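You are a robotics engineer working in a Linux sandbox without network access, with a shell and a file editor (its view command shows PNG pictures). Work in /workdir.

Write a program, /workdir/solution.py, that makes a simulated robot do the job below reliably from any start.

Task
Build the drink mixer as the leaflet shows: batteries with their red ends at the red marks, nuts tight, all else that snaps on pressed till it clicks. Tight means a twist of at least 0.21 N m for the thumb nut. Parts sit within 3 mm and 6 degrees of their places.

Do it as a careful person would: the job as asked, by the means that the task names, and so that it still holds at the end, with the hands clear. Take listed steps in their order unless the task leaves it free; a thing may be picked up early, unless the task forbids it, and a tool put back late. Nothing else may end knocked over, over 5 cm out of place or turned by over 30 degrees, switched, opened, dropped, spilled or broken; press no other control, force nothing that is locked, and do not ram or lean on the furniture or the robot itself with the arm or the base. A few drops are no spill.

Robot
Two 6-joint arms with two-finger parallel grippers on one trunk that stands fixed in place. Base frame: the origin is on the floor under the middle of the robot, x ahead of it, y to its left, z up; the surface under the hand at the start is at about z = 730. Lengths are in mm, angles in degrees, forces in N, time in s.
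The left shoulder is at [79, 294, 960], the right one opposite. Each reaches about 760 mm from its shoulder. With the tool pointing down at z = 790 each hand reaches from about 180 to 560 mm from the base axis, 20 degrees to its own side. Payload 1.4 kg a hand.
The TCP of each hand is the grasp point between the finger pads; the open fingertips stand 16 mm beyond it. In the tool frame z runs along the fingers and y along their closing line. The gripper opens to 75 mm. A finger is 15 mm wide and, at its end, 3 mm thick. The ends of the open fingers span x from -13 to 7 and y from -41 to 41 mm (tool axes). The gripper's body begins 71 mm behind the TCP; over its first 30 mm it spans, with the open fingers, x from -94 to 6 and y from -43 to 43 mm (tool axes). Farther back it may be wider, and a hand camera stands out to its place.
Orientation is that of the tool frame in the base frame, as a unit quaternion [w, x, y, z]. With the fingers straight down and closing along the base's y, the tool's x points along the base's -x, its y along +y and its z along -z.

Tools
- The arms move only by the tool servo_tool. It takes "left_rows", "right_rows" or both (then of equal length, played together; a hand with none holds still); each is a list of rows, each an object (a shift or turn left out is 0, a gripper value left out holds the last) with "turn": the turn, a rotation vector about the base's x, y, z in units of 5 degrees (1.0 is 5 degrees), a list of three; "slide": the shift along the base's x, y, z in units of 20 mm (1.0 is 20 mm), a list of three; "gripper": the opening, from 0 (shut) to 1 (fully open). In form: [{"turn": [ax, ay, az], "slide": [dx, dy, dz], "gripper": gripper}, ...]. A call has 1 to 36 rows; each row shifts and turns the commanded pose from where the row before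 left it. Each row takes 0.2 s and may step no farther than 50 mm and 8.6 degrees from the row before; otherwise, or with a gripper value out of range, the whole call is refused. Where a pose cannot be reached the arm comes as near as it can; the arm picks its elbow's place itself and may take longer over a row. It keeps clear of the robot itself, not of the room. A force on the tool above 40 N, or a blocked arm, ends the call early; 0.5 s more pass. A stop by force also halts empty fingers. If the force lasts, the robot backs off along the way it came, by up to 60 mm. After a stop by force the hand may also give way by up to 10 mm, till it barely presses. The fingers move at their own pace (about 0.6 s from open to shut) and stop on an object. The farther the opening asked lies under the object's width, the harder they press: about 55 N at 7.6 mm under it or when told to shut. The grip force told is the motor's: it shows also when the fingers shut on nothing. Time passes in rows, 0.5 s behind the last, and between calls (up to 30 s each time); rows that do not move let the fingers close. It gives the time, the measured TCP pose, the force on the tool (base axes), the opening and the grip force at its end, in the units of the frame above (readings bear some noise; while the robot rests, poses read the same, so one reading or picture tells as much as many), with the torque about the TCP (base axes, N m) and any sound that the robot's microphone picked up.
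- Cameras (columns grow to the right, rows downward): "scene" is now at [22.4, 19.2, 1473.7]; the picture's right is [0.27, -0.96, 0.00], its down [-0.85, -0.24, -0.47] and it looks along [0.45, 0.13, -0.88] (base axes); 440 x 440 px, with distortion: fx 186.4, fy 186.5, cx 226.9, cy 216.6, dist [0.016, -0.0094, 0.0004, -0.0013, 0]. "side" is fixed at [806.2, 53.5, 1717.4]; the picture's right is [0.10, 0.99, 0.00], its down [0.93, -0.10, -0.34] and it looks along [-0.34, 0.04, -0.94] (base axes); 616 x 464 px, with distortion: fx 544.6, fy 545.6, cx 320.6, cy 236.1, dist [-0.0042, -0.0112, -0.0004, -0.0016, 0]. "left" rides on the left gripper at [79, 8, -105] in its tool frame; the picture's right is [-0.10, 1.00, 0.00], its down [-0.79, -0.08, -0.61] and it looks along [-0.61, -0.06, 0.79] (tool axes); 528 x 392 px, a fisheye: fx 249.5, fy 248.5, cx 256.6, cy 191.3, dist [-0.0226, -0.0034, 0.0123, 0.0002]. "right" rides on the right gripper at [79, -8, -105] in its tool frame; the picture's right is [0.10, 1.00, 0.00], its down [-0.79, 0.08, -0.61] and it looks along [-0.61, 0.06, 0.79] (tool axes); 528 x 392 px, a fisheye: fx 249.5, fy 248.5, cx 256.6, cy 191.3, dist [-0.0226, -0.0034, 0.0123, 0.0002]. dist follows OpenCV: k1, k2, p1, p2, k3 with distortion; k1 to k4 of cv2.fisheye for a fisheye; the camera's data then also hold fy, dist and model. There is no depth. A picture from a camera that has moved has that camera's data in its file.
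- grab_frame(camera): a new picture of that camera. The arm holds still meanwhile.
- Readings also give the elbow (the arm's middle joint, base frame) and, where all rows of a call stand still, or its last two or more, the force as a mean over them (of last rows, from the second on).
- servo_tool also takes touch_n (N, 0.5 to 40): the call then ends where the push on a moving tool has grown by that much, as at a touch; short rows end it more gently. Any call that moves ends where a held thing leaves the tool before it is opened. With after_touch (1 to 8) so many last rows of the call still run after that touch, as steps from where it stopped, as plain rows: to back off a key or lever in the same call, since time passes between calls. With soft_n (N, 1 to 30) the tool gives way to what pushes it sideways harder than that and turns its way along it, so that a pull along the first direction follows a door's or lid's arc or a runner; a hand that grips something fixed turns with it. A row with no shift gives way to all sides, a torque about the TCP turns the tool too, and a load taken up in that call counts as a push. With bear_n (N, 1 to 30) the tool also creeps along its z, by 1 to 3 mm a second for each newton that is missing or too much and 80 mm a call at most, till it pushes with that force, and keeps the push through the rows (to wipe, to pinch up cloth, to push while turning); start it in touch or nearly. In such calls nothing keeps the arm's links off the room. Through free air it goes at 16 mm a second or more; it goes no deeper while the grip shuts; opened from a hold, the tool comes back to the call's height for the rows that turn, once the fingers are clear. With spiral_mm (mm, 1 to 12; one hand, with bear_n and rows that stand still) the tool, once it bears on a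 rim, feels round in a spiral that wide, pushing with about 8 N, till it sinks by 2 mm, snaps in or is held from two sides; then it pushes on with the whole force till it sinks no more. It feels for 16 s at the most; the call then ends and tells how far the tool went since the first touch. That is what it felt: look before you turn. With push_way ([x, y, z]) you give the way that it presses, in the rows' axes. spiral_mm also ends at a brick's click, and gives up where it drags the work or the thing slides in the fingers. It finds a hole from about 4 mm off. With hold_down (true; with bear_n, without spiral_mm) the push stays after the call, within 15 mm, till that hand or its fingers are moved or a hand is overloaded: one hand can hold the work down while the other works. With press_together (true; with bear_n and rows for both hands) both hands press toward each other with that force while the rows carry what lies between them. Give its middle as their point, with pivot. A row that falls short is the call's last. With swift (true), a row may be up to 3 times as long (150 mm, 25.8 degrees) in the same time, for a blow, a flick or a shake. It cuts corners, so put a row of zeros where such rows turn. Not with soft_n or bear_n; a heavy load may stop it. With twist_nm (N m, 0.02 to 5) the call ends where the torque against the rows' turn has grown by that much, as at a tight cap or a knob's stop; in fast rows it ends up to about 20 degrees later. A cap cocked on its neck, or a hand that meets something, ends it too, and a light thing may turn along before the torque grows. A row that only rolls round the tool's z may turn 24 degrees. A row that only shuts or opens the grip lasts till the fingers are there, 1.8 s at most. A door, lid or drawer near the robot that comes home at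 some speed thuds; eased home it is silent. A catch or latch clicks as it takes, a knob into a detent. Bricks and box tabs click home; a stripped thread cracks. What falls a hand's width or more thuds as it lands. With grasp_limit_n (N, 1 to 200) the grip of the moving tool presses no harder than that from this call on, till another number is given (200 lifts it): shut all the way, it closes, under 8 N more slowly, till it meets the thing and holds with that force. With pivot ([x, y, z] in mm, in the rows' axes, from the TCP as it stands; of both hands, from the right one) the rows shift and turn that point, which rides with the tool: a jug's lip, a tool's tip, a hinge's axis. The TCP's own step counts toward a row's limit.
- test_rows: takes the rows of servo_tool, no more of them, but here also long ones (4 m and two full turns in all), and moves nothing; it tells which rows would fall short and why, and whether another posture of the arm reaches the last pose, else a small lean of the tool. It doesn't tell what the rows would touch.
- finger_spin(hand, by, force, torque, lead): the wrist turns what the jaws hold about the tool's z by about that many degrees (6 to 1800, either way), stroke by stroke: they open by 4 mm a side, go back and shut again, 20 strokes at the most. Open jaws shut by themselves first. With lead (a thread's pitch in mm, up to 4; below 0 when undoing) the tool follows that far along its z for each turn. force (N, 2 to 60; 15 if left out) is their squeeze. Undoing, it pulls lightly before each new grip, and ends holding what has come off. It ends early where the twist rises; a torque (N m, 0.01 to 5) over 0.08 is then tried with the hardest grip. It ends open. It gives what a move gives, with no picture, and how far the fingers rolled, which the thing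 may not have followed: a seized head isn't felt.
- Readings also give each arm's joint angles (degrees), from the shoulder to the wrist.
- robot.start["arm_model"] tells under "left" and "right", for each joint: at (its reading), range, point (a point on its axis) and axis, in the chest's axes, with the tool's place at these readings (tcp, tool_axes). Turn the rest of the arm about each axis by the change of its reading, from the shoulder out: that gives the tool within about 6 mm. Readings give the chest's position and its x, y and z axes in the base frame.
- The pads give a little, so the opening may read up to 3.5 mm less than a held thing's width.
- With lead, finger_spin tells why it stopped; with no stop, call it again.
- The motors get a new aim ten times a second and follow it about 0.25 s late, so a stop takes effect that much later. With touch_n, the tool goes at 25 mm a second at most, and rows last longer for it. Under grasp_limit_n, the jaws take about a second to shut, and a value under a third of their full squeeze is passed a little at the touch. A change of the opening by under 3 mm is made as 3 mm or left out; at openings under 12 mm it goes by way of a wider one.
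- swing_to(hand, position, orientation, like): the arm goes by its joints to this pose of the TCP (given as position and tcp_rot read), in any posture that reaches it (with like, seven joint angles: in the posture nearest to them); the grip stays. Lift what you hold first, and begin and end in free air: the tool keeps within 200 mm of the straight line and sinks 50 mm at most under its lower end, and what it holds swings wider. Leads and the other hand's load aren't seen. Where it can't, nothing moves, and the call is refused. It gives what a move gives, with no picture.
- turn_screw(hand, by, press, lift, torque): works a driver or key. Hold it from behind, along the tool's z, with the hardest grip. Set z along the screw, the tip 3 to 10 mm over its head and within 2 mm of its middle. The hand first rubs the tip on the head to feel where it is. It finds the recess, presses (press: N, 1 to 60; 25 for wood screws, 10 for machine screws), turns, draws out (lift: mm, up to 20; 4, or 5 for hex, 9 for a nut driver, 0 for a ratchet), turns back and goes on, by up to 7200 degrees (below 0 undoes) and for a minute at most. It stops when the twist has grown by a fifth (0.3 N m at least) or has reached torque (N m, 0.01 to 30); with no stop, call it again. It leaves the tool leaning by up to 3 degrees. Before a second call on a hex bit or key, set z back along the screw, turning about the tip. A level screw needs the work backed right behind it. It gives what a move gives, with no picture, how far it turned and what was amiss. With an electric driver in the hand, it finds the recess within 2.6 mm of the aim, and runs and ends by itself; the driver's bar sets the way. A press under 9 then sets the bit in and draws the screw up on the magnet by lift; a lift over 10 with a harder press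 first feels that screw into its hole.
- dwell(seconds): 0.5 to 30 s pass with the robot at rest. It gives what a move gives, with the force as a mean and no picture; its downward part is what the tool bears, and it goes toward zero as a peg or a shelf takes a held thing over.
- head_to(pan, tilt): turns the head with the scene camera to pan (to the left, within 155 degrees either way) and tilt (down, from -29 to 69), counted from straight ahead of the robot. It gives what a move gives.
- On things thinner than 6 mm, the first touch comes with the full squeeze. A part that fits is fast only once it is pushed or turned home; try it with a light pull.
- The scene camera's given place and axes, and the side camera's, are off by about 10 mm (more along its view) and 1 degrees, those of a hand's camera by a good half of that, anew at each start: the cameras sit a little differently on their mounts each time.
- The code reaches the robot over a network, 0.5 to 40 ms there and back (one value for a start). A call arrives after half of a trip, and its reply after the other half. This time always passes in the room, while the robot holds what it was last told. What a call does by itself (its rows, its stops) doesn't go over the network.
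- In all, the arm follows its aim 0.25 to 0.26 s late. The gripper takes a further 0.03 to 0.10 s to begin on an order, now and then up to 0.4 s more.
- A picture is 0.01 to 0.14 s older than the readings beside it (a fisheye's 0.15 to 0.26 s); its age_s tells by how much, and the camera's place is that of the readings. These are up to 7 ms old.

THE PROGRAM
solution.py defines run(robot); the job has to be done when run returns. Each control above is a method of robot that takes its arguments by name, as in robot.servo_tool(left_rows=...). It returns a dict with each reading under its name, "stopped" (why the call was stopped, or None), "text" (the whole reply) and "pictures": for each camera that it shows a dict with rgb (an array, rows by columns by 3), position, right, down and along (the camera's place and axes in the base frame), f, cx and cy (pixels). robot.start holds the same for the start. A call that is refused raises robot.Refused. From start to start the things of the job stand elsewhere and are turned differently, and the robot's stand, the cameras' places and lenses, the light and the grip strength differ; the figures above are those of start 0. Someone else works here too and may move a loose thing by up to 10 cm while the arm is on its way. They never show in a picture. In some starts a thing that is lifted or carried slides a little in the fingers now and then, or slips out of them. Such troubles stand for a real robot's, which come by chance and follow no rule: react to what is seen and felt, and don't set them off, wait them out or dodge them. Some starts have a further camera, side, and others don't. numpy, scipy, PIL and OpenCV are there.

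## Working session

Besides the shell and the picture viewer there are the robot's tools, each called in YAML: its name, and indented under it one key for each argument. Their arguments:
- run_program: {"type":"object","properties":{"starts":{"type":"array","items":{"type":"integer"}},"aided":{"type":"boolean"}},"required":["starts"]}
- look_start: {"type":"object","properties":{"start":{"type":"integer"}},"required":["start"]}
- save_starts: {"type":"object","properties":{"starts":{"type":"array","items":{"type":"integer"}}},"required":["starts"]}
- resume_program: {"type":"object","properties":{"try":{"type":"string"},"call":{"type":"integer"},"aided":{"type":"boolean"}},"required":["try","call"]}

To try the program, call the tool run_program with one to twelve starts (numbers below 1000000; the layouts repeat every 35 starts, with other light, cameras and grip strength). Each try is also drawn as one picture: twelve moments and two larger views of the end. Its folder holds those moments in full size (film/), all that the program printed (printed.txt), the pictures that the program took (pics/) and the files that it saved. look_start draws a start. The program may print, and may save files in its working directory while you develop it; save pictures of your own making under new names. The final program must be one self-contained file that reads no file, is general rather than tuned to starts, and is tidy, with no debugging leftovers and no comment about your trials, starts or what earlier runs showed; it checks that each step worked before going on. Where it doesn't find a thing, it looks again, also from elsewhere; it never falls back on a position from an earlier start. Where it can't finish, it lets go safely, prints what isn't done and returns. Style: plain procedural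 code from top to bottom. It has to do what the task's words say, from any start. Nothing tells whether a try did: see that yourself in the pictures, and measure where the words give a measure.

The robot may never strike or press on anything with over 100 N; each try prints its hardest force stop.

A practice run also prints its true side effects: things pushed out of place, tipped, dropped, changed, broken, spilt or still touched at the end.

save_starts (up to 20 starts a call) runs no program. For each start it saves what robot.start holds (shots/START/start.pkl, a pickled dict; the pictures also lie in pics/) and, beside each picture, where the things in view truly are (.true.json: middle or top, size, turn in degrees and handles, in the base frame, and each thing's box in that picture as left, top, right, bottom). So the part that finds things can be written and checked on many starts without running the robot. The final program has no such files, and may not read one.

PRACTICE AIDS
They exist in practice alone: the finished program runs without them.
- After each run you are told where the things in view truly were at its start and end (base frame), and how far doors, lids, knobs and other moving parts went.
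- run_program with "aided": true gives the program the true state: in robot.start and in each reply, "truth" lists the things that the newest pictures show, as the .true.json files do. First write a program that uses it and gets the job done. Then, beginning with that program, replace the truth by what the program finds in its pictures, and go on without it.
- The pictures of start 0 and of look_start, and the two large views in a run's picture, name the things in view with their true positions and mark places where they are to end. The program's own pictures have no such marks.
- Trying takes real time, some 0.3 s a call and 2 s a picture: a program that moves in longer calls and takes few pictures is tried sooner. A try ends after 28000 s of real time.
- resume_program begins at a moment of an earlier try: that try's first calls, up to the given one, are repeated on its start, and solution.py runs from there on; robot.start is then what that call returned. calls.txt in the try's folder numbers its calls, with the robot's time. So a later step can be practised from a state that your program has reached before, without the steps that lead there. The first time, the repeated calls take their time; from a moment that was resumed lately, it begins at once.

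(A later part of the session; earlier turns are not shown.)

```bash
cd /workdir && cat src/45_robot.py src/50_survey.py src/60_paths.py
```

```text
# ---------------------------------------------------------------- the robot

state = SimpleNamespace(robot=None, reply=None, read={}, aim={}, width={}, play={"left": 0.0, "right": 0.0},
                        errors={"left": np.zeros(24), "right": np.zeros(24)}, mount={}, given_mount={}, wood={},
                        foot={}, offsets={}, clear={}, way_out={"left": 0, "right": 0}, snaps=0,
                        things=[], clutter=None, bare=None, hand=None, held=None, failed=[])


class Trouble(Exception):
    """A step did not go as it should."""


def note(reply):
    for hand in SIDE:
        w, x, y, z = reply[hand + "_tcp_rot"]
        T = pose(reply[hand + "_position"], Rotation.from_quat([x, y, z, w]).as_matrix())
        swing = inverse(hand, T)[0] - inverse(hand, state.read.get(hand, T))[0]
        state.play[hand] = np.clip(state.play[hand] + swing / 0.15, -1, 1)
        state.read[hand], state.width[hand] = T, reply[hand + "_gripper_width"]
    state.reply = reply
    listen(reply)
    return reply


def listen(reply):
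    state.snaps += sum("heard" in line and ("snap" in line or "click" in line) for line in reply["text"].splitlines())


def tool(hand):
    """Where the hand's TCP truly is."""
    return true_flange(hand, state.read[hand], state.errors[hand], state.play[hand])


def as_read(hand, T):
    return read_flange(hand, T, state.errors[hand], state.play[hand])


def row(shift=(0, 0, 0), turn=(0, 0, 0)):
    return {"slide": [float(v) / 20 for v in shift], "turn": [float(v) / 5 for v in turn]}


def rows_along(start, path, pace):
    """Rows that lead through these poses, at most pace mm each."""
    rows = []
    for goal in path:
        shift, turn = gap(start, goal)
        count = math.ceil(max(norm(shift) / pace, norm(turn) / 8, 1e-6))
        rows += [row(shift / count, turn / count)] * count
        start = goal
    return rows


def servo(hand, rows, **options):
    """Plays rows and keeps track of the commanded pose. Tells whether they ran to their end."""
    for first in range(0, len(rows), 36):
        reply = note(state.robot.servo_tool(**{hand + "_rows": rows[first:first + 36]}, **options))
        if reply["stopped"] or "out of reach" in reply["text"]:
            state.aim[hand] = state.read[hand]
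            return False
        for step in rows[first:first + 36]:
            aim = state.aim.get(hand, state.read[hand])
            state.aim[hand] = pose(aim[:3, 3] + 20 * np.array(step.get("slide", 0)), rot(5 * np.array(step.get("turn", [0, 0, 0]))) @ aim[:3, :3])
    return True


def steer(hand, path, pace=5, **options):
    """Commands the hand along these poses, whatever holds it back."""
    return servo(hand, rows_along(state.aim[hand], [as_read(hand, T) for T in path], pace) + [{}], **options)


def follow(hand, path, pace=35, **options):
    """Moves a free hand from where it is along these poses."""
    state.aim[hand] = state.read[hand]
    return steer(hand, path, pace, **options)


def settle(hand, T, within=0.8, tries=6):
    """Nudges the hand, which trails its command, until it stands at this pose."""
    state.aim[hand] = state.read[hand]
    for _ in range(tries):
        shift, turn = gap(tool(hand), T)
        if norm(shift) < within and norm(turn) < within:
            break
        share = 1 if norm(shift) > 3 else 0.75
        if not servo(hand, rows_along(pose(), [pose(shift * share, rot(turn * share))], 10) + [{}]):
            break
        if norm(gap(state.read[hand], state.aim[hand])[0]) > 20:
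            relax(hand)
            break
    state.aim[hand] = state.read[hand]
    if norm(gap(tool(hand), T)[0]) > 5 + within:
        trace("  held back", *gap(tool(hand), T), state.reply[hand + "_wrist_force"])  #D
        raise Trouble("the hand is held back")


def jaws(hand, width, **options):
    return servo(hand, [{"gripper": float(np.clip(width / 75, 0, 1))}, {}], **options)


def raw_picture(hand):
    reply = state.robot.grab_frame(camera=hand)
    listen(reply)
    shot = reply["pictures"][hand]
    axes = Rotation.from_matrix(np.array([shot["right"], shot["down"], shot["along"]]).T).as_matrix()
    return {"hand": hand, "rgb": shot["rgb"], "focal": np.array([shot["f"], shot["fy"]]), "centre": np.array([shot["cx"], shot["cy"]]),
            "dist": shot["dist"], "T": pose(shot["position"], axes), "read": state.read[hand], "play": state.play[hand]}


def develop(view, hands):
    """Adds the colours, as shares of the table's, and what hides the view."""
    height, width = view["rgb"].shape[:2]
    view["colour"] = view["rgb"].astype(np.float32) / state.wood[view["hand"]]
    view["field"] = np.zeros((height, width), np.float32)
    view["field"][3:-3, 3:-3] = np.hypot(*np.ogrid[3 - height // 2:height // 2 - 3, 3 - width // 2:width // 2 - 3]) < 250
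    view["hands"] = hands
    return view


def picture(hand):
    view = raw_picture(hand)
    view["tool"] = true_flange(hand, view["T"] @ inv(state.given_mount[hand]), state.errors[hand], view["play"])
    view["T"], view["clear"] = view["tool"] @ state.mount[hand], True
    return develop(view, [(gripper(state.width[hand]), view["tool"]), (gripper(state.width[OTHER[hand]]), tool(OTHER[hand]))])


def press(hand, newtons, at):
    """Bears straight down through this point: each soft joint is asked for the torque that takes."""
    q = inverse(hand, state.read[hand])
    T, places, axes = forward(hand, q)
    torques = np.cross(axes, T[:3, 3] + at - tool(hand)[:3, 3] - places)[:, 2] * newtons / 1000
    return servo(hand, rows_along(state.aim[hand], [forward(hand, q - np.degrees(torques / STIFFNESS))[0]], 10) + [{}] * 2)


def relax(hand):
    """Takes the command back to where the hand stands."""
    for _ in range(4):
        if norm(gap(state.aim[hand], state.read[hand])[0]) > 1.5:
            servo(hand, rows_along(state.aim[hand], [state.read[hand]], 15) + [{}])


def lower(hand, T, most=9.0):
    """Lets the hand straight down to this pose, steering it on the way, till it is there or bears on something.
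    Gives how far above the pose it stays."""
    sunk = 0
    for _ in range(60):
        shift, turn = gap(tool(hand), T)
        lead, twist = gap(state.read[hand], state.aim[hand])
        if shift[2] > -0.7 or lead[2] < -most - 8 * (sunk > 1):
            break
        aside = 0.7 * shift[:2] - 0.5 * lead[:2] * (norm(lead[:2]) > 6)
        down = np.clip(-shift[2] / 2 - 4, 2.5, 22) if lead[2] > -6 else 2.5
        if not servo(hand, rows_along(pose(), [pose([*aside, -down], rot(0.5 * turn * (norm(twist) < 4)))], 6) + [{}]):
            break
        sunk = gap(tool(hand), T)[0][2] - shift[2]
    return -gap(tool(hand), T)[0][2]
# ---------------------------------------------------------------- the survey

# The left hand's poses, high over the table, as x, y, z, heading, tilt and roll; the right hand mirrors them.
SURVEY = [(250, 330, 950, 5, -8, 0), (330, 470, 960, 15, 12, -25), (450, 420, 965, 15, 22, 35), (470, 270, 960, 0, 28, -5),
          (400, 230, 940, -10, 0, -60), (300, 200, 940, -15, -5, 60), (480, 130, 965, -20, 26, 30), (440, 10, 960, -35, 20, -35),
          (330, 0, 945, -45, 8, 20), (240, 90, 945, -40, -12, -30), (330, 150, 990, -20, 15, 5), (400, 330, 935, 5, 5, 75)]
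PARK = (230, 430, 980, 30, 0, 0)


def mirrored(hand, x, y, z, heading, tilt, roll):
    s = SIDE[hand]
    return pose([x, y * s, z], pointing(heading * s, tilt, roll * s))


def survey_pictures(hand):
    views = []
    for place in SURVEY:
        follow(hand, [mirrored(hand, *place)] * 2)
        views.append(raw_picture(hand))
    follow(hand, [mirrored(hand, *PARK)])
    mounts = np.array([inv(view["read"]) @ view["T"] for view in views])
    state.given_mount[hand] = pose(mounts[:, :3, 3].mean(0), Rotation.from_matrix(mounts[:, :3, :3]).mean().as_matrix())
    table = np.stack(np.meshgrid(np.arange(200, 560, 10.0), np.arange(-350, 350, 10.0), [TABLE]), -1).reshape(-1, 3)
    backdrop = np.percentile([view["rgb"] for view in views], 75, axis=0).astype(np.float32)
    clear = backdrop.mean(2) > 0.6 * np.median(backdrop[:140, 150:380])
    seen = [sample(view["rgb"], pixels)[sample(clear.astype(np.float32), pixels) > 0.99] for view in views for pixels in [project(view, table)]]
    state.clear[hand], state.wood[hand] = clear, np.median(np.vstack(seen), 0).astype(np.float32)
    for view in views:
        view.update(mount=state.given_mount[hand], read=view["T"] @ inv(state.given_mount[hand]), clear=clear)
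        develop(view, [])
    return views, develop(dict(views[0], rgb=backdrop), [])


def survey():
    """Pictures of the whole table, from which the arms' errors and the fingers' places are worked out."""
    for hand in SIDE:
        jaws(hand, 75)
        follow(hand, [mirrored(hand, *PARK)])
    taken = {hand: survey_pictures(hand) for hand in SIDE}
    views = taken["left"][0] + taken["right"][0]
    errors, share = calibrate(views)
    for hand, (own, backdrop) in taken.items():
        backdrop["T"] = step_pose(errors[hand][18:]) @ state.given_mount[hand]
        fingers, _ = fit(finger_tips(hand, 75), pose(), [backdrop], [3, 3, 3, 0.5, 0.5, 1.5], spans=(8, 6, 4, 3, 2, 1.5, 1.5))
        state.errors[hand] = np.r_[errors[hand][:18], fingers[:3, 3], rotvec(fingers)]
        state.mount[hand] = inv(fingers) @ backdrop["T"]
        state.foot[hand] = foot_pose(hand, errors[hand])
        state.offsets[hand] = joint_errors(hand, np.array([0, 60, 70, 30, 90, 0]), errors[hand], 0)
        for view in own:
            view["hands"] = [(gripper(75), view["T"] @ inv(state.mount[hand]))]
    return views, share
# ---------------------------------------------------------------- keeping clear
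# The room is a map of heights. Each margin has its own copy, widened and raised by that much.

CELL, MAP_CORNER, MAP_SIZE = 2.0, np.array([-40.0, -800.0]), (520, 800)
MARGINS = (0, 2, 4, 7, 10, 15, 22)
TIP = surface(finger(1, 0)[:1], 4)
FINGER = surface(finger(1, 0)[1:], 7)
FINGER = FINGER[FINGER[:, 2] < -6]
HAND_BODY = np.vstack([surface(PALM[:1] + CAMERA, 8), surface(PALM[1:], 12)])
BALL = surface([drum(-20, 20, 36)], 22)
LOADS = {kind: surface(shape, 7) for kind, shape in SHAPES.items()}


def cells(points):
    index = ((points[..., :2] - MAP_CORNER) / CELL).astype(int)
    return index[..., 0].clip(0, MAP_SIZE[0] - 1), index[..., 1].clip(0, MAP_SIZE[1] - 1)


def disc(radius):
    steps = np.arange(-int(radius), int(radius) + 1)
    return (np.hypot(steps[:, None], steps) <= radius + 0.01).astype(np.uint8)


def robot_heights():
    """The robot's own beam and shoulders; the arms keep off them by their readings, so these errors are added."""
    x, y = MAP_CORNER[:, None, None] + CELL * np.indices(MAP_SIZE)
    reads = [(hand, pose([260, side, 780], pointing(0, 0))) for hand in SIDE for side in (0, 250 * SIDE[hand])]
    off = np.max([apply(true_flange(hand, T, state.errors[hand], 0), [0, 0, -80]) - apply(T, [0, 0, -80]) for hand, T in reads], 0)
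    beam = (860 + off[2]) * ((x < 164 + off[0]) & (np.abs(y) < 430))
    return np.maximum(beam, 1030 * (np.hypot(x - 60, np.abs(y) - 300) < 55)).astype(np.float32)


def map_clutter(views):
    """The heights of all that is not a known thing, and where the table top is bare.
    Space is free where pictures look through it at the table or at a known thing."""
    x, y = (corner + 2 * CELL * (np.arange(size // 2) + 0.5) for corner, size in zip(MAP_CORNER, MAP_SIZE))
    sights = []
    for view in views:
        wood = cv2.erode(is_wood(view).astype(np.uint8), np.ones((2, 2)))
        sights.append(np.where(np.isfinite(view["depth"]), view["depth"] + 4, 1e4 * wood).astype(np.float32) * view["field"] * view["clear"])
    heights = np.full((len(x), len(y)), TABLE + 280, np.float32)
    for z in TABLE + np.array([160, 130, 100, 80, 60, 45, 32, 22, 14, 7, 0]):
        heights[sum(np.greater(*laid_out(view, sight, x, y, z)).astype(int) for view, sight in zip(views, sights)) >= 2] = z
    heights = cv2.resize(ndimage.median_filter(heights, 3), MAP_SIZE[::-1], interpolation=cv2.INTER_NEAREST)
    for thing in state.things:
        heights[footprint(thing, 2)] = TABLE
    bare = cv2.morphologyEx((heights == TABLE).astype(np.uint8), cv2.MORPH_OPEN, disc(4))
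    edge = ndimage.median_filter(bare.argmax(0), 151).clip(None, 170)
    heights[np.arange(MAP_SIZE[0])[:, None] < edge + 3] = TABLE
    return np.maximum(heights, robot_heights()), (bare > 0) & (np.arange(MAP_SIZE[0])[:, None] > edge)


def footprint(thing, margin, T=None):
    covered = np.zeros(MAP_SIZE, np.uint8)
    i, j = cells(apply(thing["T"] if T is None else T, LOADS[thing["kind"]]))
    cv2.fillConvexPoly(covered, cv2.convexHull(np.c_[j, i]), 1)
    return cv2.dilate(covered, disc(margin / CELL)) > 0


def all_but(*without):
    return [thing for thing in state.things if not any(thing is other for other in without)]


def room(*without):
    """The height maps of all that stands about, save these things."""
    heights = state.clutter.copy()
    for thing in all_but(*without):
        points = apply(thing["T"], SKINS[thing["kind"]])
        np.maximum.at(heights, cells(points), points[:, 2].astype(np.float32))
    return np.array([cv2.dilate(heights, disc(margin / CELL)) + 0.7 * margin for margin in MARGINS])


def joints(hand, T):
    """The true joint angles for a true pose."""
    return inverse(hand, inv(state.foot[hand]) @ T)


def joint_slack(hand, q):
    """How many degrees the joints have left; the elbow is kept from going straight."""
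    return min(joint_room(q - state.offsets[hand]), q[2] - state.offsets[hand][2] - 27)


def arm(hand, q):
    """The tool's pose and points along the middle of the arm, from the elbow to the fingers."""
    T, places, _ = forward(hand, q)
    hand_points = apply(T, [(-44, 0, -120), (-60, 0, -75), (-10, 30, -75), (-10, -30, -75), (-10, 0, -20), (80, 0, -105)])
    spine = np.vstack([np.linspace(places[2], places[3], 6), places[4], apply(T, [-44, 0, -205]), hand_points])
    return state.foot[hand] @ T, apply(state.foot[hand], spine)


def margin_of(maps, points):
    i, j = cells(points)
    passed = (points[:, 2] > maps[:, i, j]).all(1)
    return MARGINS[passed.sum() - 1] if passed[0] else -1


def clearances(hand, q, width, maps):
    """How far the fingertips, and how far the rest of the arm, keep from the room."""
    T, spine = arm(hand, q)
    tips, fingers = (apply(T, np.vstack([half + [0, width / 2, 0], half * [1, -1, 1] - [0, width / 2, 0]])) for half in (TIP, FINGER))
    rest = np.vstack([fingers, apply(T, HAND_BODY), (spine[3:8, None] + BALL).reshape(-1, 3)])
    return margin_of(maps, tips) if tips[:, 2].min() > TABLE else -1, min(margin_of(maps, rest), 2 * (rest[:, 2].min() - TABLE))


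def clearance(hand, q, width, maps, load, other):
    """How far the arm, and the points of its load, keep from the room and from the other arm's spine."""
    T, spine = arm(hand, q)
    ends = apply(T, np.vstack([[0, 0, 16]] + ([] if load is None else [load])))
    return min(*clearances(hand, q, width, maps), margin_of(maps, ends), ends[:, 2].min() - TABLE, norm(spine[:, None] - other).min() - 95)


def spine_of(hand):
    return arm(hand, joints(hand, tool(hand)))[1]


def swing(hand, first, last):
    """Joint angles on the straight way between two postures, about 15 mm of the hand's travel apart."""
    return np.linspace(first, last, math.ceil(norm((last - first) * [9, 8, 7, 4, 3, 2]) / 15) + 2)


def route(hand, goal, maps, width, load):
    """Postures that lead to the goal well clear of everything, or None."""
    start, other = tool(hand), spine_of(OTHER[hand])
    ends = [joints(hand, start), joints(hand, goal)]
    limits = JOINT_LOW + state.offsets[hand] + [3, 3, 10, 3, 3, 3], JOINT_HIGH + state.offsets[hand] - 3
    tight = [(T[:3, 3], clearance(hand, q, width, maps, load, other)) for T, q in zip((start, goal), ends)]
    homes = [pose([x, y * SIDE[hand], z], pointing(0, tilt)) for x, y, z, tilt in
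             ((300, 300, 1010, 0), (380, 150, 1050, 25), (420, 300, 1080, 35), (380, 450, 1040, 20))]
    for T in (start, goal):
        back = -rot([0, 0, bearing(hand, T[:3, 3])])[:, 0]
        steps = [UP * up + back * inward for up, inward in ((50, 0), (110, 0), (110, 70), (190, 30), (190, 130), (20, 90), (280, 110))]
        homes += [shifted(T, step) for step in steps + [-70 * T[:3, 2]]]
    stops = ends + [joints(hand, T).clip(*limits) for T in homes]
    lengths = np.array([[len(swing(hand, a, b)) + 3.0 for b in stops] for a in stops])
    for margin in (22, 15, 10, 4):
        costs, checked = lengths.copy(), set()
        while True:
            total, before = sparse.csgraph.dijkstra(costs, indices=1, return_predecessors=True)
            if total[0] > 1e5:
                break
            chain = [0]
            while chain[-1] != 1:
                chain.append(before[chain[-1]])
            for a, b in zip(chain, chain[1:]):
                if (a, b) not in checked and not all(
                        clearance(hand, q, width, maps, load, other) >=
                        min([margin] + [max(0, norm(arm(hand, q)[0][:3, 3] - at) - 25) / 4 + least - 3 for at, least in tight])
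                        for q in swing(hand, stops[a], stops[b])):
                    costs[a, b] = costs[b, a] = 1e6
                    break
                checked.add((a, b))
            else:
                return [stops[k] for k in chain]
    return None


def back_out(hand):
    """Takes the hand straight up to where it last came in from free air."""
    relax(hand)
    rise = state.way_out[hand] - tool(hand)[2, 3]
    if rise > 6:
        follow(hand, [raised(tool(hand), rise)], 10)
    state.way_out[hand] = 0


def travel(hand, goal, maps=None):
    """Takes the hand, and what it holds, through free air to the goal."""
    back_out(hand)
    held = state.held if hand == state.hand else None
    load = held and apply(inv(held["G"]), LOADS[held["kind"]])
    maps = room(held) if maps is None else maps
    for _ in range(3):
        stops = route(hand, goal, maps, state.width[hand], load)
        if stops is None:
            raise Trouble("no clear way")
        rows, last = [], state.read[hand]
        for first, then in zip(stops, stops[1:]):
            path = [as_read(hand, arm(hand, q)[0]) for q in swing(hand, first, then)[::-2][::-1]]
            rows += rows_along(last, path, 40) + [{}]
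            last = path[-1]
        servo(hand, rows)
        state.aim[hand] = state.read[hand]
        if state.reply["stopped"]:
            raise Trouble("stopped on the way")
        if norm(gap(tool(hand), goal)[0]) < 15:
            state.way_out[hand] = goal[2, 3]
            return
    raise Trouble("fell short")


def park(hand):
    if norm(gap(tool(hand), mirrored(hand, *PARK))[0]) > 30:
        travel(hand, mirrored(hand, *PARK))


def work_with(hand):
    park(OTHER[hand])
    back_out(hand)
    state.hand = hand
```

```bash
cd /workdir && cat src/65_holds.py src/70_looking.py
```

```text
# ---------------------------------------------------------------- ways to hold and to seat the parts

ANY_TURN = range(0, 360, 15)
TILTS = (0, 10, 20, 28, 35, 42, 48)


def hold(point, width, depth, tilt, heading=0, frame=np.eye(3), seats=True):
    """A way to hold a part: the tool's pose in the part's frame, with the fingers reaching so deep past the point."""
    R = pointing(0, tilt)
    outline = np.array([(6, 0, -60), (6, 0, 16), (-7, 0, 16), (-19, 0, 0), (-38, 0, -22)]) @ R.T
    level = outline[:, 2].min() + depth
    cuts = [a + (b - a) * (level - a[2]) / (b[2] - a[2]) for a, b in zip(outline, outline[1:]) if (a[2] - level) * (b[2] - level) < 0]
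    pinch = (cuts[0] + cuts[-1]) / 2 @ R
    R = frame @ pointing(heading, tilt)
    return {"G": pose(point - R @ pinch, R), "pinch": pinch, "width": width, "tilt": abs(tilt), "seats": seats}


HOLDS = {
    "base": [hold((-86, y, 37), 58, 7, tilt, heading) for y in (-30, 0, 30) for tilt in TILTS for heading in (90, -90)],
    "battery": [hold((0, 0, -1), 13.7, 4, tilt, heading, LYING.T) for heading in (0, 180) for tilt in (-32, -22, -10, 0, 10, 22, 32, 42, 48)]
               + [hold((0, 0, 0), 49, 4, tilt, heading, LYING.T, False) for heading in (90, -90) for tilt in (-30, *TILTS)],
    "knob": [hold((0, 0, 8), 20.8, 5, tilt) for tilt in (-20, -10, *TILTS)],
    "cover": [hold((0, 0, 14), width, 5, tilt, heading) for width, heading in ((11.2, 90), (42, 0)) for tilt in (-30, -20, -10, *TILTS)],
    "dish": [hold((0, y, 9), 2, 3.5, tilt) for y in (-29.2, 29.2) for tilt in (-30, -20, *TILTS)],
    "beaker": [hold((0, 0, 84), 57, 5, tilt) for tilt in (*TILTS, 55, 65, 75)],
    "sleeve": [hold((0, 0, z), 17.4, 12, tilt) for z in (75, 95) for tilt in (*TILTS, 55, 65, 75)],
    "bridge": [hold((x, 0, 7), 43.6, 5, tilt) for x in (-30, 0, 30) for tilt in (-30, -20, -10, *TILTS)],
    "ring": [hold((0, 0, 4.8), 21.2, 3.3, tilt) for tilt in TILTS],
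    "nut": [hold((0, 0, 8), 27.2, 5, tilt) for tilt in TILTS],
    "whisk": [hold((0, 0, 106), 28.6, 4, tilt) for tilt in (*TILTS, 55, 65, 75)],
    "motor": [hold((0, 0, 28), 39.2, 8, tilt) for tilt in (*TILTS, 55)],
    "cap": [hold((0, 0, 20), 47.8, 8, tilt) for tilt in (*TILTS, 53)],
}
TURNS = {"base": (0,), "battery": (0,), "cover": (0, 180), "bridge": (0, 180)}
PICK_LIFT = {"sleeve": 90, "motor": 50, "cap": 50}
HOVER = 22
ROOM_TO_OPEN = 14


def fitting(places, entry, steepest=75, snaps=False, spare=8, R=np.eye(3)):
    """How a part goes on: its seats on the base, how far above them it meets its guide, the most the
    fingers may tilt, whether it snaps, and how much wider the fingers may open there."""
    return SimpleNamespace(seats=[pose(place, R) for place in places], entry=entry, steepest=steepest, snaps=snaps, spare=spare)


LEAFLET = {
    "battery": fitting([(-86, y, 31) for y in SLOTS], 16.5, 32, True, 3.5, LYING),
    "knob": fitting([(-26, -50, 24.5)], 8.5, 35, True),
    "cover": fitting([(-86, 0, 38)], 5, 35, True, 10),
    "dish": fitting([(50, 0, 24)], 4),
    "beaker": fitting([(50, 0, 26)], 10),
    "sleeve": fitting([(-4, 0, 24), (104, 0, 24)], 146),
    "bridge": fitting([(50, 0, 138)], 32),
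    "ring": fitting([(-4, 0, 150), (104, 0, 150)], 20),
    "nut": fitting([(-4, 0, 166), (104, 0, 166)], 4),
    "whisk": fitting([(50, 0, 50)], 100),
    "motor": fitting([(50, 0, 150)], 12, 28, True),
    "cap": fitting([(50, 0, 162)], 28, 28, True),
}


def ease(hand, T, width, maps, lift, seat=False):
    """How comfortably the hand comes straight down to this pose; below 0 if it cannot. A seat has room for the fingertips."""
    if reach(hand, T[:3, 3]) > 790:
        return -1
    postures = [joints(hand, T)]
    if joint_slack(hand, postures[0]) < 2:
        return -1
    postures.append(joints(hand, raised(T, lift)))
    slack = min(joint_slack(hand, q) for q in postures)
    if slack < 2:
        return -1
    postures += [joints(hand, raised(T, up)) for up in np.arange(20, lift - 10, 25)]
    tips, rest = 22, 22
    for q in postures:
        tips, rest = np.minimum((tips, rest), clearances(hand, q, width, maps))
        if (tips < 0 and not seat) or rest < 2:
            return -1
    tilt = tilt_of(T @ pose(R=DOWN))
    space = min(rest, 15) - 2 * max(7 - rest, 0) + 0.8 * min(tips, 7) + 0.6 * min(slack, 16)
    return max(12 + space - 0.1 * tilt - 0.1 * max(tilt - 30, 0) - 25 * min(abs(T[2, 1]), 0.2), 0)


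def ways_to(kind, T, maps, among=None, seat=False):
    """For each hand and hold that can reach a part at this pose: the ease, and the best turn about the part's axis."""
    lift, spare = (LEAFLET[kind].entry + HOVER, LEAFLET[kind].spare) if seat else (PICK_LIFT.get(kind, 45), ROOM_TO_OPEN)
    turns = (0, 10, -10) if seat and kind == "battery" else TURNS.get(kind, ANY_TURN)
    ways = {}
    for hand, n in [(hand, n) for hand in SIDE for n in range(len(HOLDS[kind]))] if among is None else among:
        grip = HOLDS[kind][n]
        if not seat or (grip["seats"] and grip["tilt"] <= LEAFLET[kind].steepest):
            best = max((ease(hand, T @ yawed(turn) @ grip["G"], min(grip["width"] + spare, 75), maps, lift, seat), turn) for turn in turns)
            if best[0] >= 0:
                ways[hand, n] = best
    return ways
# ---------------------------------------------------------------- keeping track of the parts

AREA = ((160, 860), (-620, 620))
FIRM = ("sleeve", "bridge", "motor")


def the_base():
    return state.things[0]


def mounted(*kinds):
    return [thing for thing in state.things if "seat" in thing and (thing["kind"] in kinds or not kinds)]


def loose(*kinds):
    return [thing for thing in state.things if "seat" not in thing and thing["kind"] in (kinds or LEAFLET)]


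def put_base(T):
    the_base()["T"] = T
    for part in mounted():
        part["T"] = T @ part["seat"]


def take_stock(views):
    """Finds the base and all parts that are not yet on it, and maps the rest of the room."""
    fitted, known = mounted(), []
    add_depth(views, [])
    for kind, count in COUNTS.items():
        wanted = count - len(mounted(kind))
        found = search(kind, views, AREA, known, wanted, [thing["T"] for thing in loose(kind)]) if wanted else []
        trace("found", kind, *["%.2f@%d,%d,%d" % (t["score"], *t["T"][:3, 3]) for t in found[:wanted + 1]])  #D
        found = [thing for thing in found[:wanted] if thing["score"] > 0.28]
        if kind == "base":
            if not found:
                raise Trouble("the base is not to be seen")
            for part in fitted:
                part["T"] = found[0]["T"] @ part["seat"]
            found += fitted + loose("peg")
        known += found
        add_depth(views, found)
    state.things = known
    state.clutter, state.bare = map_clutter(views)


def look_around():
    """New pictures of the whole table, from above all that has been built."""
    views, maps = [], room()
    for hand in SIDE:
        work_with(hand)
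        jaws(hand, 75)
        for place in SURVEY:
            try:
                travel(hand, raised(mirrored(hand, *place), 35), maps)
            except Trouble:
                continue
            views.append(dict(picture(hand), clear=state.clear[hand]))
    return views


def look(hand):
    """A close picture; what the hand holds hides part of it."""
    view = picture(hand)
    if state.held:
        state.held["T"] = view["tool"] @ inv(state.held["G"])
        view["hands"].append((SHAPES[state.held["kind"]], state.held["T"]))
    return view


def moved(piece, by):
    if "planes" in piece:
        return hull(piece["corners"] + by)
    return dict(piece, low=piece["low"] + by[2], high=piece["high"] + by[2], at=piece["at"] + by * [1, 1, 0])


def refit_base(view, radius=10):
    """Fits the base, with the parts that sit on it without play, to a close picture."""
    T, firm = the_base()["T"], mounted(*FIRM)
    shape = SHAPES["base"] + [moved(piece, part["seat"][:3, 3]) for part in firm for piece in SHAPES[part["kind"]]]
    others = shapes_near(all_but(the_base(), state.held, *firm), T[:3, 3])
    starts = [T] + ([slide_onto(shape, yawed(yaw_of(T), [*T[:2, 3], TABLE]), [view], radius, others)] if radius else [])
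    T, match = max((fit(shape, start, [view], [3, 3, 1.5, 0.6, 0.6, 2], others) for start in starts), key=lambda result: result[1])
    trace("  base", *gap(the_base()["T"], T), "m %.2f" % match)  #D
    if match < 0.27:
        raise Trouble("the base is not where it was")
    put_base(T)


def refit(thing, views):
    """Fits a loose part to close pictures."""
    kind, T = thing["kind"], thing["T"]
    if kind == "base":
        return refit_base(views[-1])
    others = shapes_near(all_but(thing), T[:3, 3])
    if len(views) == 1:
        T = slide_onto(SHAPES[kind], T, views, 7, others)
    T, match = fit(SHAPES[kind], T, views, leeway(kind), others, pose(apply(T, MIDDLES[kind])))
    colour = paint_match(kind, T, views[-1:], others)
    trace("  fit", kind, *gap(thing["T"], T), "m %.2f c %.2f" % (match, colour))  #D
    if match < 0.18 or colour < 0.15:
        raise Trouble(f"the {kind} is not where it was")
    thing["T"] = T


def is_holding(hand):
    width = state.held["grip"]["width"]
    return abs(state.width[hand] - width) < min(3.5, 0.7 * width)


def check_hold(hand, lifted=True):
    """Takes a picture and corrects where the part sits in the fingers: they push it level as they shut, and later it may slide down."""
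    thing = state.held
    if not is_holding(hand):
        raise Trouble(f"the {thing['kind']} is not in the fingers")
    view = look(hand)
    closing = view["tool"][:3, 1]
    frame = yawed(np.degrees(np.arctan2(-closing[0], closing[1])), apply(view["tool"], thing["grip"]["pinch"]))
    spread = [0.3, 0.7, 1.5, 0.7, 3, 0.7] if lifted else [1, 1, 0.3, 0.7, 1, 1]
    others = shapes_near(all_but(thing), frame[:3, 3])
    fits = [fit(SHAPES[thing["kind"]], raised(thing["T"], -drop), [dict(view, hands=view["hands"][:2])], spread, others, frame)
            for drop in ((0, 4, 8, 12) if lifted else (0,))]
    T, match = max(fits, key=lambda result: result[1] + 0.08 * (result is fits[0]))
    trace("  in hand", *gap(inv(frame) @ thing["T"], inv(frame) @ T), "m", *["%.2f" % f[1] for f in fits])  #D
    if match > 0.15:
        thing["T"], thing["G"] = T, inv(T) @ view["tool"]
    return view


def sits_at(thing, seat, view):
    """Whether a picture shows the part in its seat; its pose is set to what is seen."""
    refit_base(view)
    kind, T = thing["kind"], the_base()["T"] @ seat
    others = shapes_near(all_but(thing), T[:3, 3])
    frame = pose(apply(T, MIDDLES[kind]))
    fits = [fit(SHAPES[kind], start, [view], [2, 2, 0.7, 1, 1, 2], others, frame) for start in (T, slide_onto(SHAPES[kind], T, [view], 8, others))]
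    thing["T"], match = max(fits, key=lambda result: result[1] + 0.08 * (result is fits[0]))
    shift, turn = gap(inv(the_base()["T"]) @ T, inv(the_base()["T"]) @ thing["T"])
    trace("  SITS", kind, shift, turn, "m", *["%.2f" % f[1] for f in fits], "c %.2f" % paint_match(kind, thing["T"], [view], others))  #D
    return match > 0.15 and norm(shift) < 3.5
```

```bash
cd /workdir && cat src/75_handling.py
```

```text
# ---------------------------------------------------------------- handling the parts

PECKS = [(0, 0), (-2.3, 0), (2.3, 0), (-1.2, 2), (-1.2, -2), (1.2, 2), (1.2, -2), (0, 0), (-4.5, 0), (4.5, 0),
         (-3.5, 2), (-3.5, -2), (3.5, 2), (3.5, -2)]
LENGTHWISE_PECKS = [(0, 0), (-1.7, 0), (1.7, 0), (-3.4, 0), (3.4, 0), (0, 0), (-5, 0), (5, 0)]
WHISK_NECK = 9.5
NUT_SEAT, NUT_PITCH, NUT_TORQUE = 159, 1.25, 0.42


def grasp(hand, thing, n, turn):
    """Brings the fingers round a thing, looking on the way, and shuts them."""
    kind, grip = thing["kind"], HOLDS[thing["kind"]][n]
    thing["T"] = thing["T"] @ yawed(turn)
    work_with(hand)
    jaws(hand, grip["width"] + ROOM_TO_OPEN)
    travel(hand, raised(thing["T"] @ grip["G"], PICK_LIFT.get(kind, 45)))
    views = [look(hand)]
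    refit(thing, views)
    settle(hand, raised(thing["T"] @ grip["G"], PICK_LIFT.get(kind, 45) - 3), 2.5)
    for up, within in ((20, 1.5), (0, 0.8)):
        follow(hand, [raised(thing["T"] @ grip["G"], up + 2)], 12)
        settle(hand, raised(thing["T"] @ grip["G"], up), within)
        views.append(look(hand))
        refit(thing, views)
    settle(hand, thing["T"] @ grip["G"], 1.2)
    jaws(hand, 0)
    off = inv(tool(hand)) @ thing["T"] @ grip["G"]
    thing.update(grip=grip, G=grip["G"] @ inv(pose(off[:3, 3] * [1, 0, 1], rot(rotvec(off) * [0, 1, 0]))))
    state.held = thing
    trace("  shut", kind, off[:3, 3], rotvec(off), "w", state.width[hand])  #D
    if not is_holding(hand):
        release(hand, ROOM_TO_OPEN)
        raise Trouble(f"the fingers missed the {kind}")


def pick(hand, thing, n, turn):
    grasp(hand, thing, n, turn)
    if thing["kind"] == "sleeve" and abs(thing["T"][2, 3] - TABLE - 8) < 4:
        state.things.append({"kind": "peg", "T": pose([*thing["T"][:2, 3], TABLE])})
    check_hold(hand, lifted=False)
    back_out(hand)
    check_hold(hand)


def release(hand, spare):
    relax(hand)
    thing, state.held = state.held, None
    thing["T"] = tool(hand) @ inv(thing["G"])
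    jaws(hand, max(thing["grip"]["width"], state.width[hand]) + spare)


def set_down(hand, T):
    """Sets the held part down on the table at this pose."""
    thing = state.held
    travel(hand, raised(T @ thing["G"], 35))
    check_hold(hand)
    follow(hand, [raised(T @ thing["G"], 9)], 10)
    settle(hand, raised(T @ thing["G"], 6), 1.2)
    lower(hand, raised(T @ thing["G"], -4), most=5)
    release(hand, ROOM_TO_OPEN)
    thing["T"] = shifted(T, (thing["T"][:3, 3] - T[:3, 3]) * [1, 1, 0])
    back_out(hand)
    refit(thing, [look(hand)])


def rake(hand, thing, T, pull):
    """Sets the shut fingertips on a part, or into it, at this pose, and draws it along."""
    offset = T[:3, 3] - thing["T"][:3, 3]
    work_with(hand)
    jaws(hand, 0)
    travel(hand, raised(T, 30))
    refit(thing, [look(hand)])
    T = pose([*(thing["T"][:3, 3] + offset)[:2], T[2, 3]], T[:3, :3])
    settle(hand, raised(T, 10), 1.5)
    lower(hand, T)
    if thing["kind"] != "dish":
        press(hand, 4, apply(tool(hand), [0, 0, 16]))
    start = tool(hand)
    servo(hand, rows_along(pose(), [pose(pull)], 6) + [{}])
    thing["T"] = shifted(thing["T"], gap(start, tool(hand))[0] * [1, 1, 0])
    trace("  raked", *gap(start, tool(hand)), state.reply[hand + "_wrist_force"])  #D
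    back_out(hand)
    refit(thing, [look(hand)])


def drag_base(hand, n):
    """Takes the base by its battery box and slides it to its goal."""
    base = the_base()
    grasp(hand, base, n, 0)
    goal = base["goal"] @ base["G"]
    goal[2, 3] = tool(hand)[2, 3]
    steer(hand, [goal], 8)
    for _ in range(3):
        shift, turn = gap(tool(hand), goal)
        servo(hand, rows_along(pose(), [pose(shift.clip(-15, 15) * [1, 1, 0], rot(turn.clip(-5, 5) * [0, 0, 1]))], 8) + [{}])
    release(hand, ROOM_TO_OPEN)
    back_out(hand)
    refit_base(look(hand))


def over(seat, up, aside=(0, 0, 0)):
    """The tool's pose that has the held part so far above its seat."""
    return shifted(the_base()["T"] @ seat @ state.held["G"], UP * up + aside)


def touch(hand, seat, entry, offset):
    """Lets the part down on its guide, off the middle along and across the fingers. Gives the height above the seat that it comes to."""
    closing = tool(hand)[:3, 1] * [1, 1, 0]
    aside = offset[0] * np.cross(closing, UP) + offset[1] * closing
    relax(hand)
    steer(hand, [over(seat, entry + 7, (tool(hand)[:3, 3] - over(seat, 0)[:3, 3]) * [1, 1, 0])])
    settle(hand, over(seat, entry + 5, aside), 1.0)
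    height = entry - 7 + lower(hand, over(seat, entry - 7, aside))
    trace("  touch", offset, "%.1f" % (height - entry), part_at(hand, seat))  #D
    if not is_holding(hand):
        raise Trouble(f"the {state.held['kind']} was knocked out of the fingers")
    return height


def enter(hand, seat, entry):
    """Tries spot after spot till the part sinks past its guide's rim; a shallow guide's rim is felt first."""
    rim = entry if entry > 6 else touch(hand, seat, entry, (6, 0))
    pecks = LENGTHWISE_PECKS if state.held["kind"] == "battery" else PECKS
    return any(touch(hand, seat, entry, offset) < rim - (4.5 if entry > 6 else 2.2) for offset in pecks)


def sink(hand, seat, height):
    """Lowers the part along its guide. Gives how far above this height it stays."""
    return lower(hand, over(seat, height, (tool(hand)[:3, 3] - over(seat, 0)[:3, 3]) * [1, 1, 0]))


def press_home(hand, seat, snaps):
    """Presses the held part harder and harder till a snap is heard."""
    for newtons in (9, 13, 17, 21, 25, 29):
        if state.snaps > snaps or not press(hand, newtons, apply(tool(hand) @ inv(state.held["G"]), MIDDLES[state.held["kind"]])):
            break
        trace("  press", newtons, part_at(hand, seat))  #D
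    relax(hand)
    return state.snaps > snaps


def insert(hand, seat):
    """Takes the held part from above its seat all the way in. Tells whether it got there."""
    kind, snaps = state.held["kind"], state.snaps
    how = LEAFLET[kind]
    travel(hand, over(seat, how.entry + HOVER))
    refit_base(check_hold(hand))
    follow(hand, [over(seat, how.entry + 10)], 10)
    settle(hand, over(seat, how.entry + 8), 1.2)
    refit_base(check_hold(hand), 0)
    if not enter(hand, seat, how.entry):
        return False
    if kind == "whisk" and (sink(hand, seat, WHISK_NECK + 5) > 3 or not enter(hand, seat, WHISK_NECK)):
        return False
    height = sink(hand, seat, -5) - 5
    trace("  down %.1f" % height, part_at(hand, seat))  #D
    if how.snaps:
        return height < 10 and press_home(hand, seat, snaps)
    if height > 3.5:
        press(hand, 9, apply(tool(hand) @ inv(state.held["G"]), MIDDLES[kind]))
        trace("  pushed", part_at(hand, seat))  #D
        relax(hand)
        height = sink(hand, seat, -5) - 5
    probe(hand, seat)  #D
    return height < 4.5


def mount(hand, thing, seat, turn):
    """Seats the held part, lets go and looks whether it sits."""
    if not any(insert(hand, seat @ yawed(turn)) for _ in range(2)):
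        raise Trouble(f"the {thing['kind']} does not go in")
    release(hand, LEAFLET[thing["kind"]].spare)
    follow(hand, [raised(tool(hand), 30)], 8)
    if sits_at(thing, seat, look(hand)):
        thing.update(seat=seat, T=the_base()["T"] @ seat)


def widest_stroke(nut):
    """The hand, the hold and the first and last angle of the longest clockwise stroke on a nut."""
    maps, strokes = room(nut), []
    for hand in SIDE:
        for grip in HOLDS["nut"]:
            poses = [nut["T"] @ yawed(turn) @ grip["G"] for turn in ANY_TURN]
            free = [min(joint_slack(hand, joints(hand, raised(T, up))) for up in (-8, 0)) > 7 and ease(hand, T, 37, maps, 20, True) >= 0 for T in poses]
            span = -15
            for k, clear in enumerate(free * 2):
                span = min(span + 15, 180) if clear else -15
                strokes.append((span - grip["tilt"] + 20 * (hand == state.hand), span, hand, grip, 15 * k))
    _, span, hand, grip, first = max(strokes, key=lambda stroke: stroke[0])
    if span < 30:
        raise Trouble("no room to turn the nut")
    return hand, grip, first, first - span


def twist(hand, T, degrees, **options):
    """Commands a clockwise turn about this pose's axis, from the commanded pose on."""
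    axis = shifted(pose(R=T[:3, :3]), state.read[hand][:3, 3] + T[:3, 3] - tool(hand)[:3, 3])
    steps = np.linspace(0, degrees, math.ceil(abs(degrees) / 5) + 1)[1:]
    return servo(hand, rows_along(state.aim[hand], [axis @ yawed(-step) @ inv(axis) @ state.aim[hand] for step in steps], 20), **options)


def pull_tight(hand, T, room_left):
    """Turns on by small steps, as far as there is room, till the nut bears the torque."""
    torques = [0]
    for _ in range(int(min(room_left, 45) / 3)):
        if not twist(hand, T, 3) or not servo(hand, [{}, {}]):
            break
        torques.append(state.reply[hand + "_torque"][2])
        if min(torques[-2:]) > NUT_TORQUE - 0.05 and np.mean(torques[-2:]) > NUT_TORQUE:
            trace("  tight", np.array(torques) * 100)  #D
            return True
    trace("  not tight", np.array(torques) * 100)  #D
    return False


def tighten(nut):
    """Screws a nut down stroke by stroke till it is tight."""
    hand, grip, first, last = widest_stroke(nut)
    trace("TIGHTEN", hand, grip["tilt"], first, last)  #D
    work_with(hand)
    jaws(hand, 37)
    travel(hand, raised(nut["T"] @ yawed(first) @ grip["G"], 20))
    for stroke in range(int(4000 / (first - last))):
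        if stroke % 4 == 0:
            refit_base(look(hand))
        T = nut["T"]
        settle(hand, T @ yawed(first) @ grip["G"], 1.0)
        jaws(hand, 0)
        if abs(state.width[hand] - grip["width"]) > 3:
            jaws(hand, 37)
            del nut["seat"]
            raise Trouble("the nut is off its post")
        start = tool(hand)
        free = servo(hand, [row([0, 0, -3])]) and twist(hand, T, first - last, twist_nm=0.2)
        turned = (yaw_of(start @ inv(tool(hand))) + 30) % 360 - 30
        trace("  stroke", stroke, "%.0f" % turned, (inv(T) @ tool(hand) @ inv(grip["G"]))[:3, 3], nut["seat"][2, 3], state.reply[hand + "_torque"])  #D
        nut["tight"] = not free and pull_tight(hand, T, first - last - turned + 5)
        relax(hand)
        jaws(hand, 37)
        nut["seat"] = raised(nut["seat"], max(-NUT_PITCH * turned / 360, NUT_SEAT - nut["seat"][2, 3]))
        put_base(the_base()["T"])
        if nut["tight"]:
            return
        now = first - (yaw_of(start @ inv(tool(hand))) + 30) % 360 + 30
        follow(hand, [nut["T"] @ yawed(turn) @ grip["G"] for turn in [*np.arange(now, first, 7), first]], 25)
    raise Trouble("the nut does not get tight")
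```

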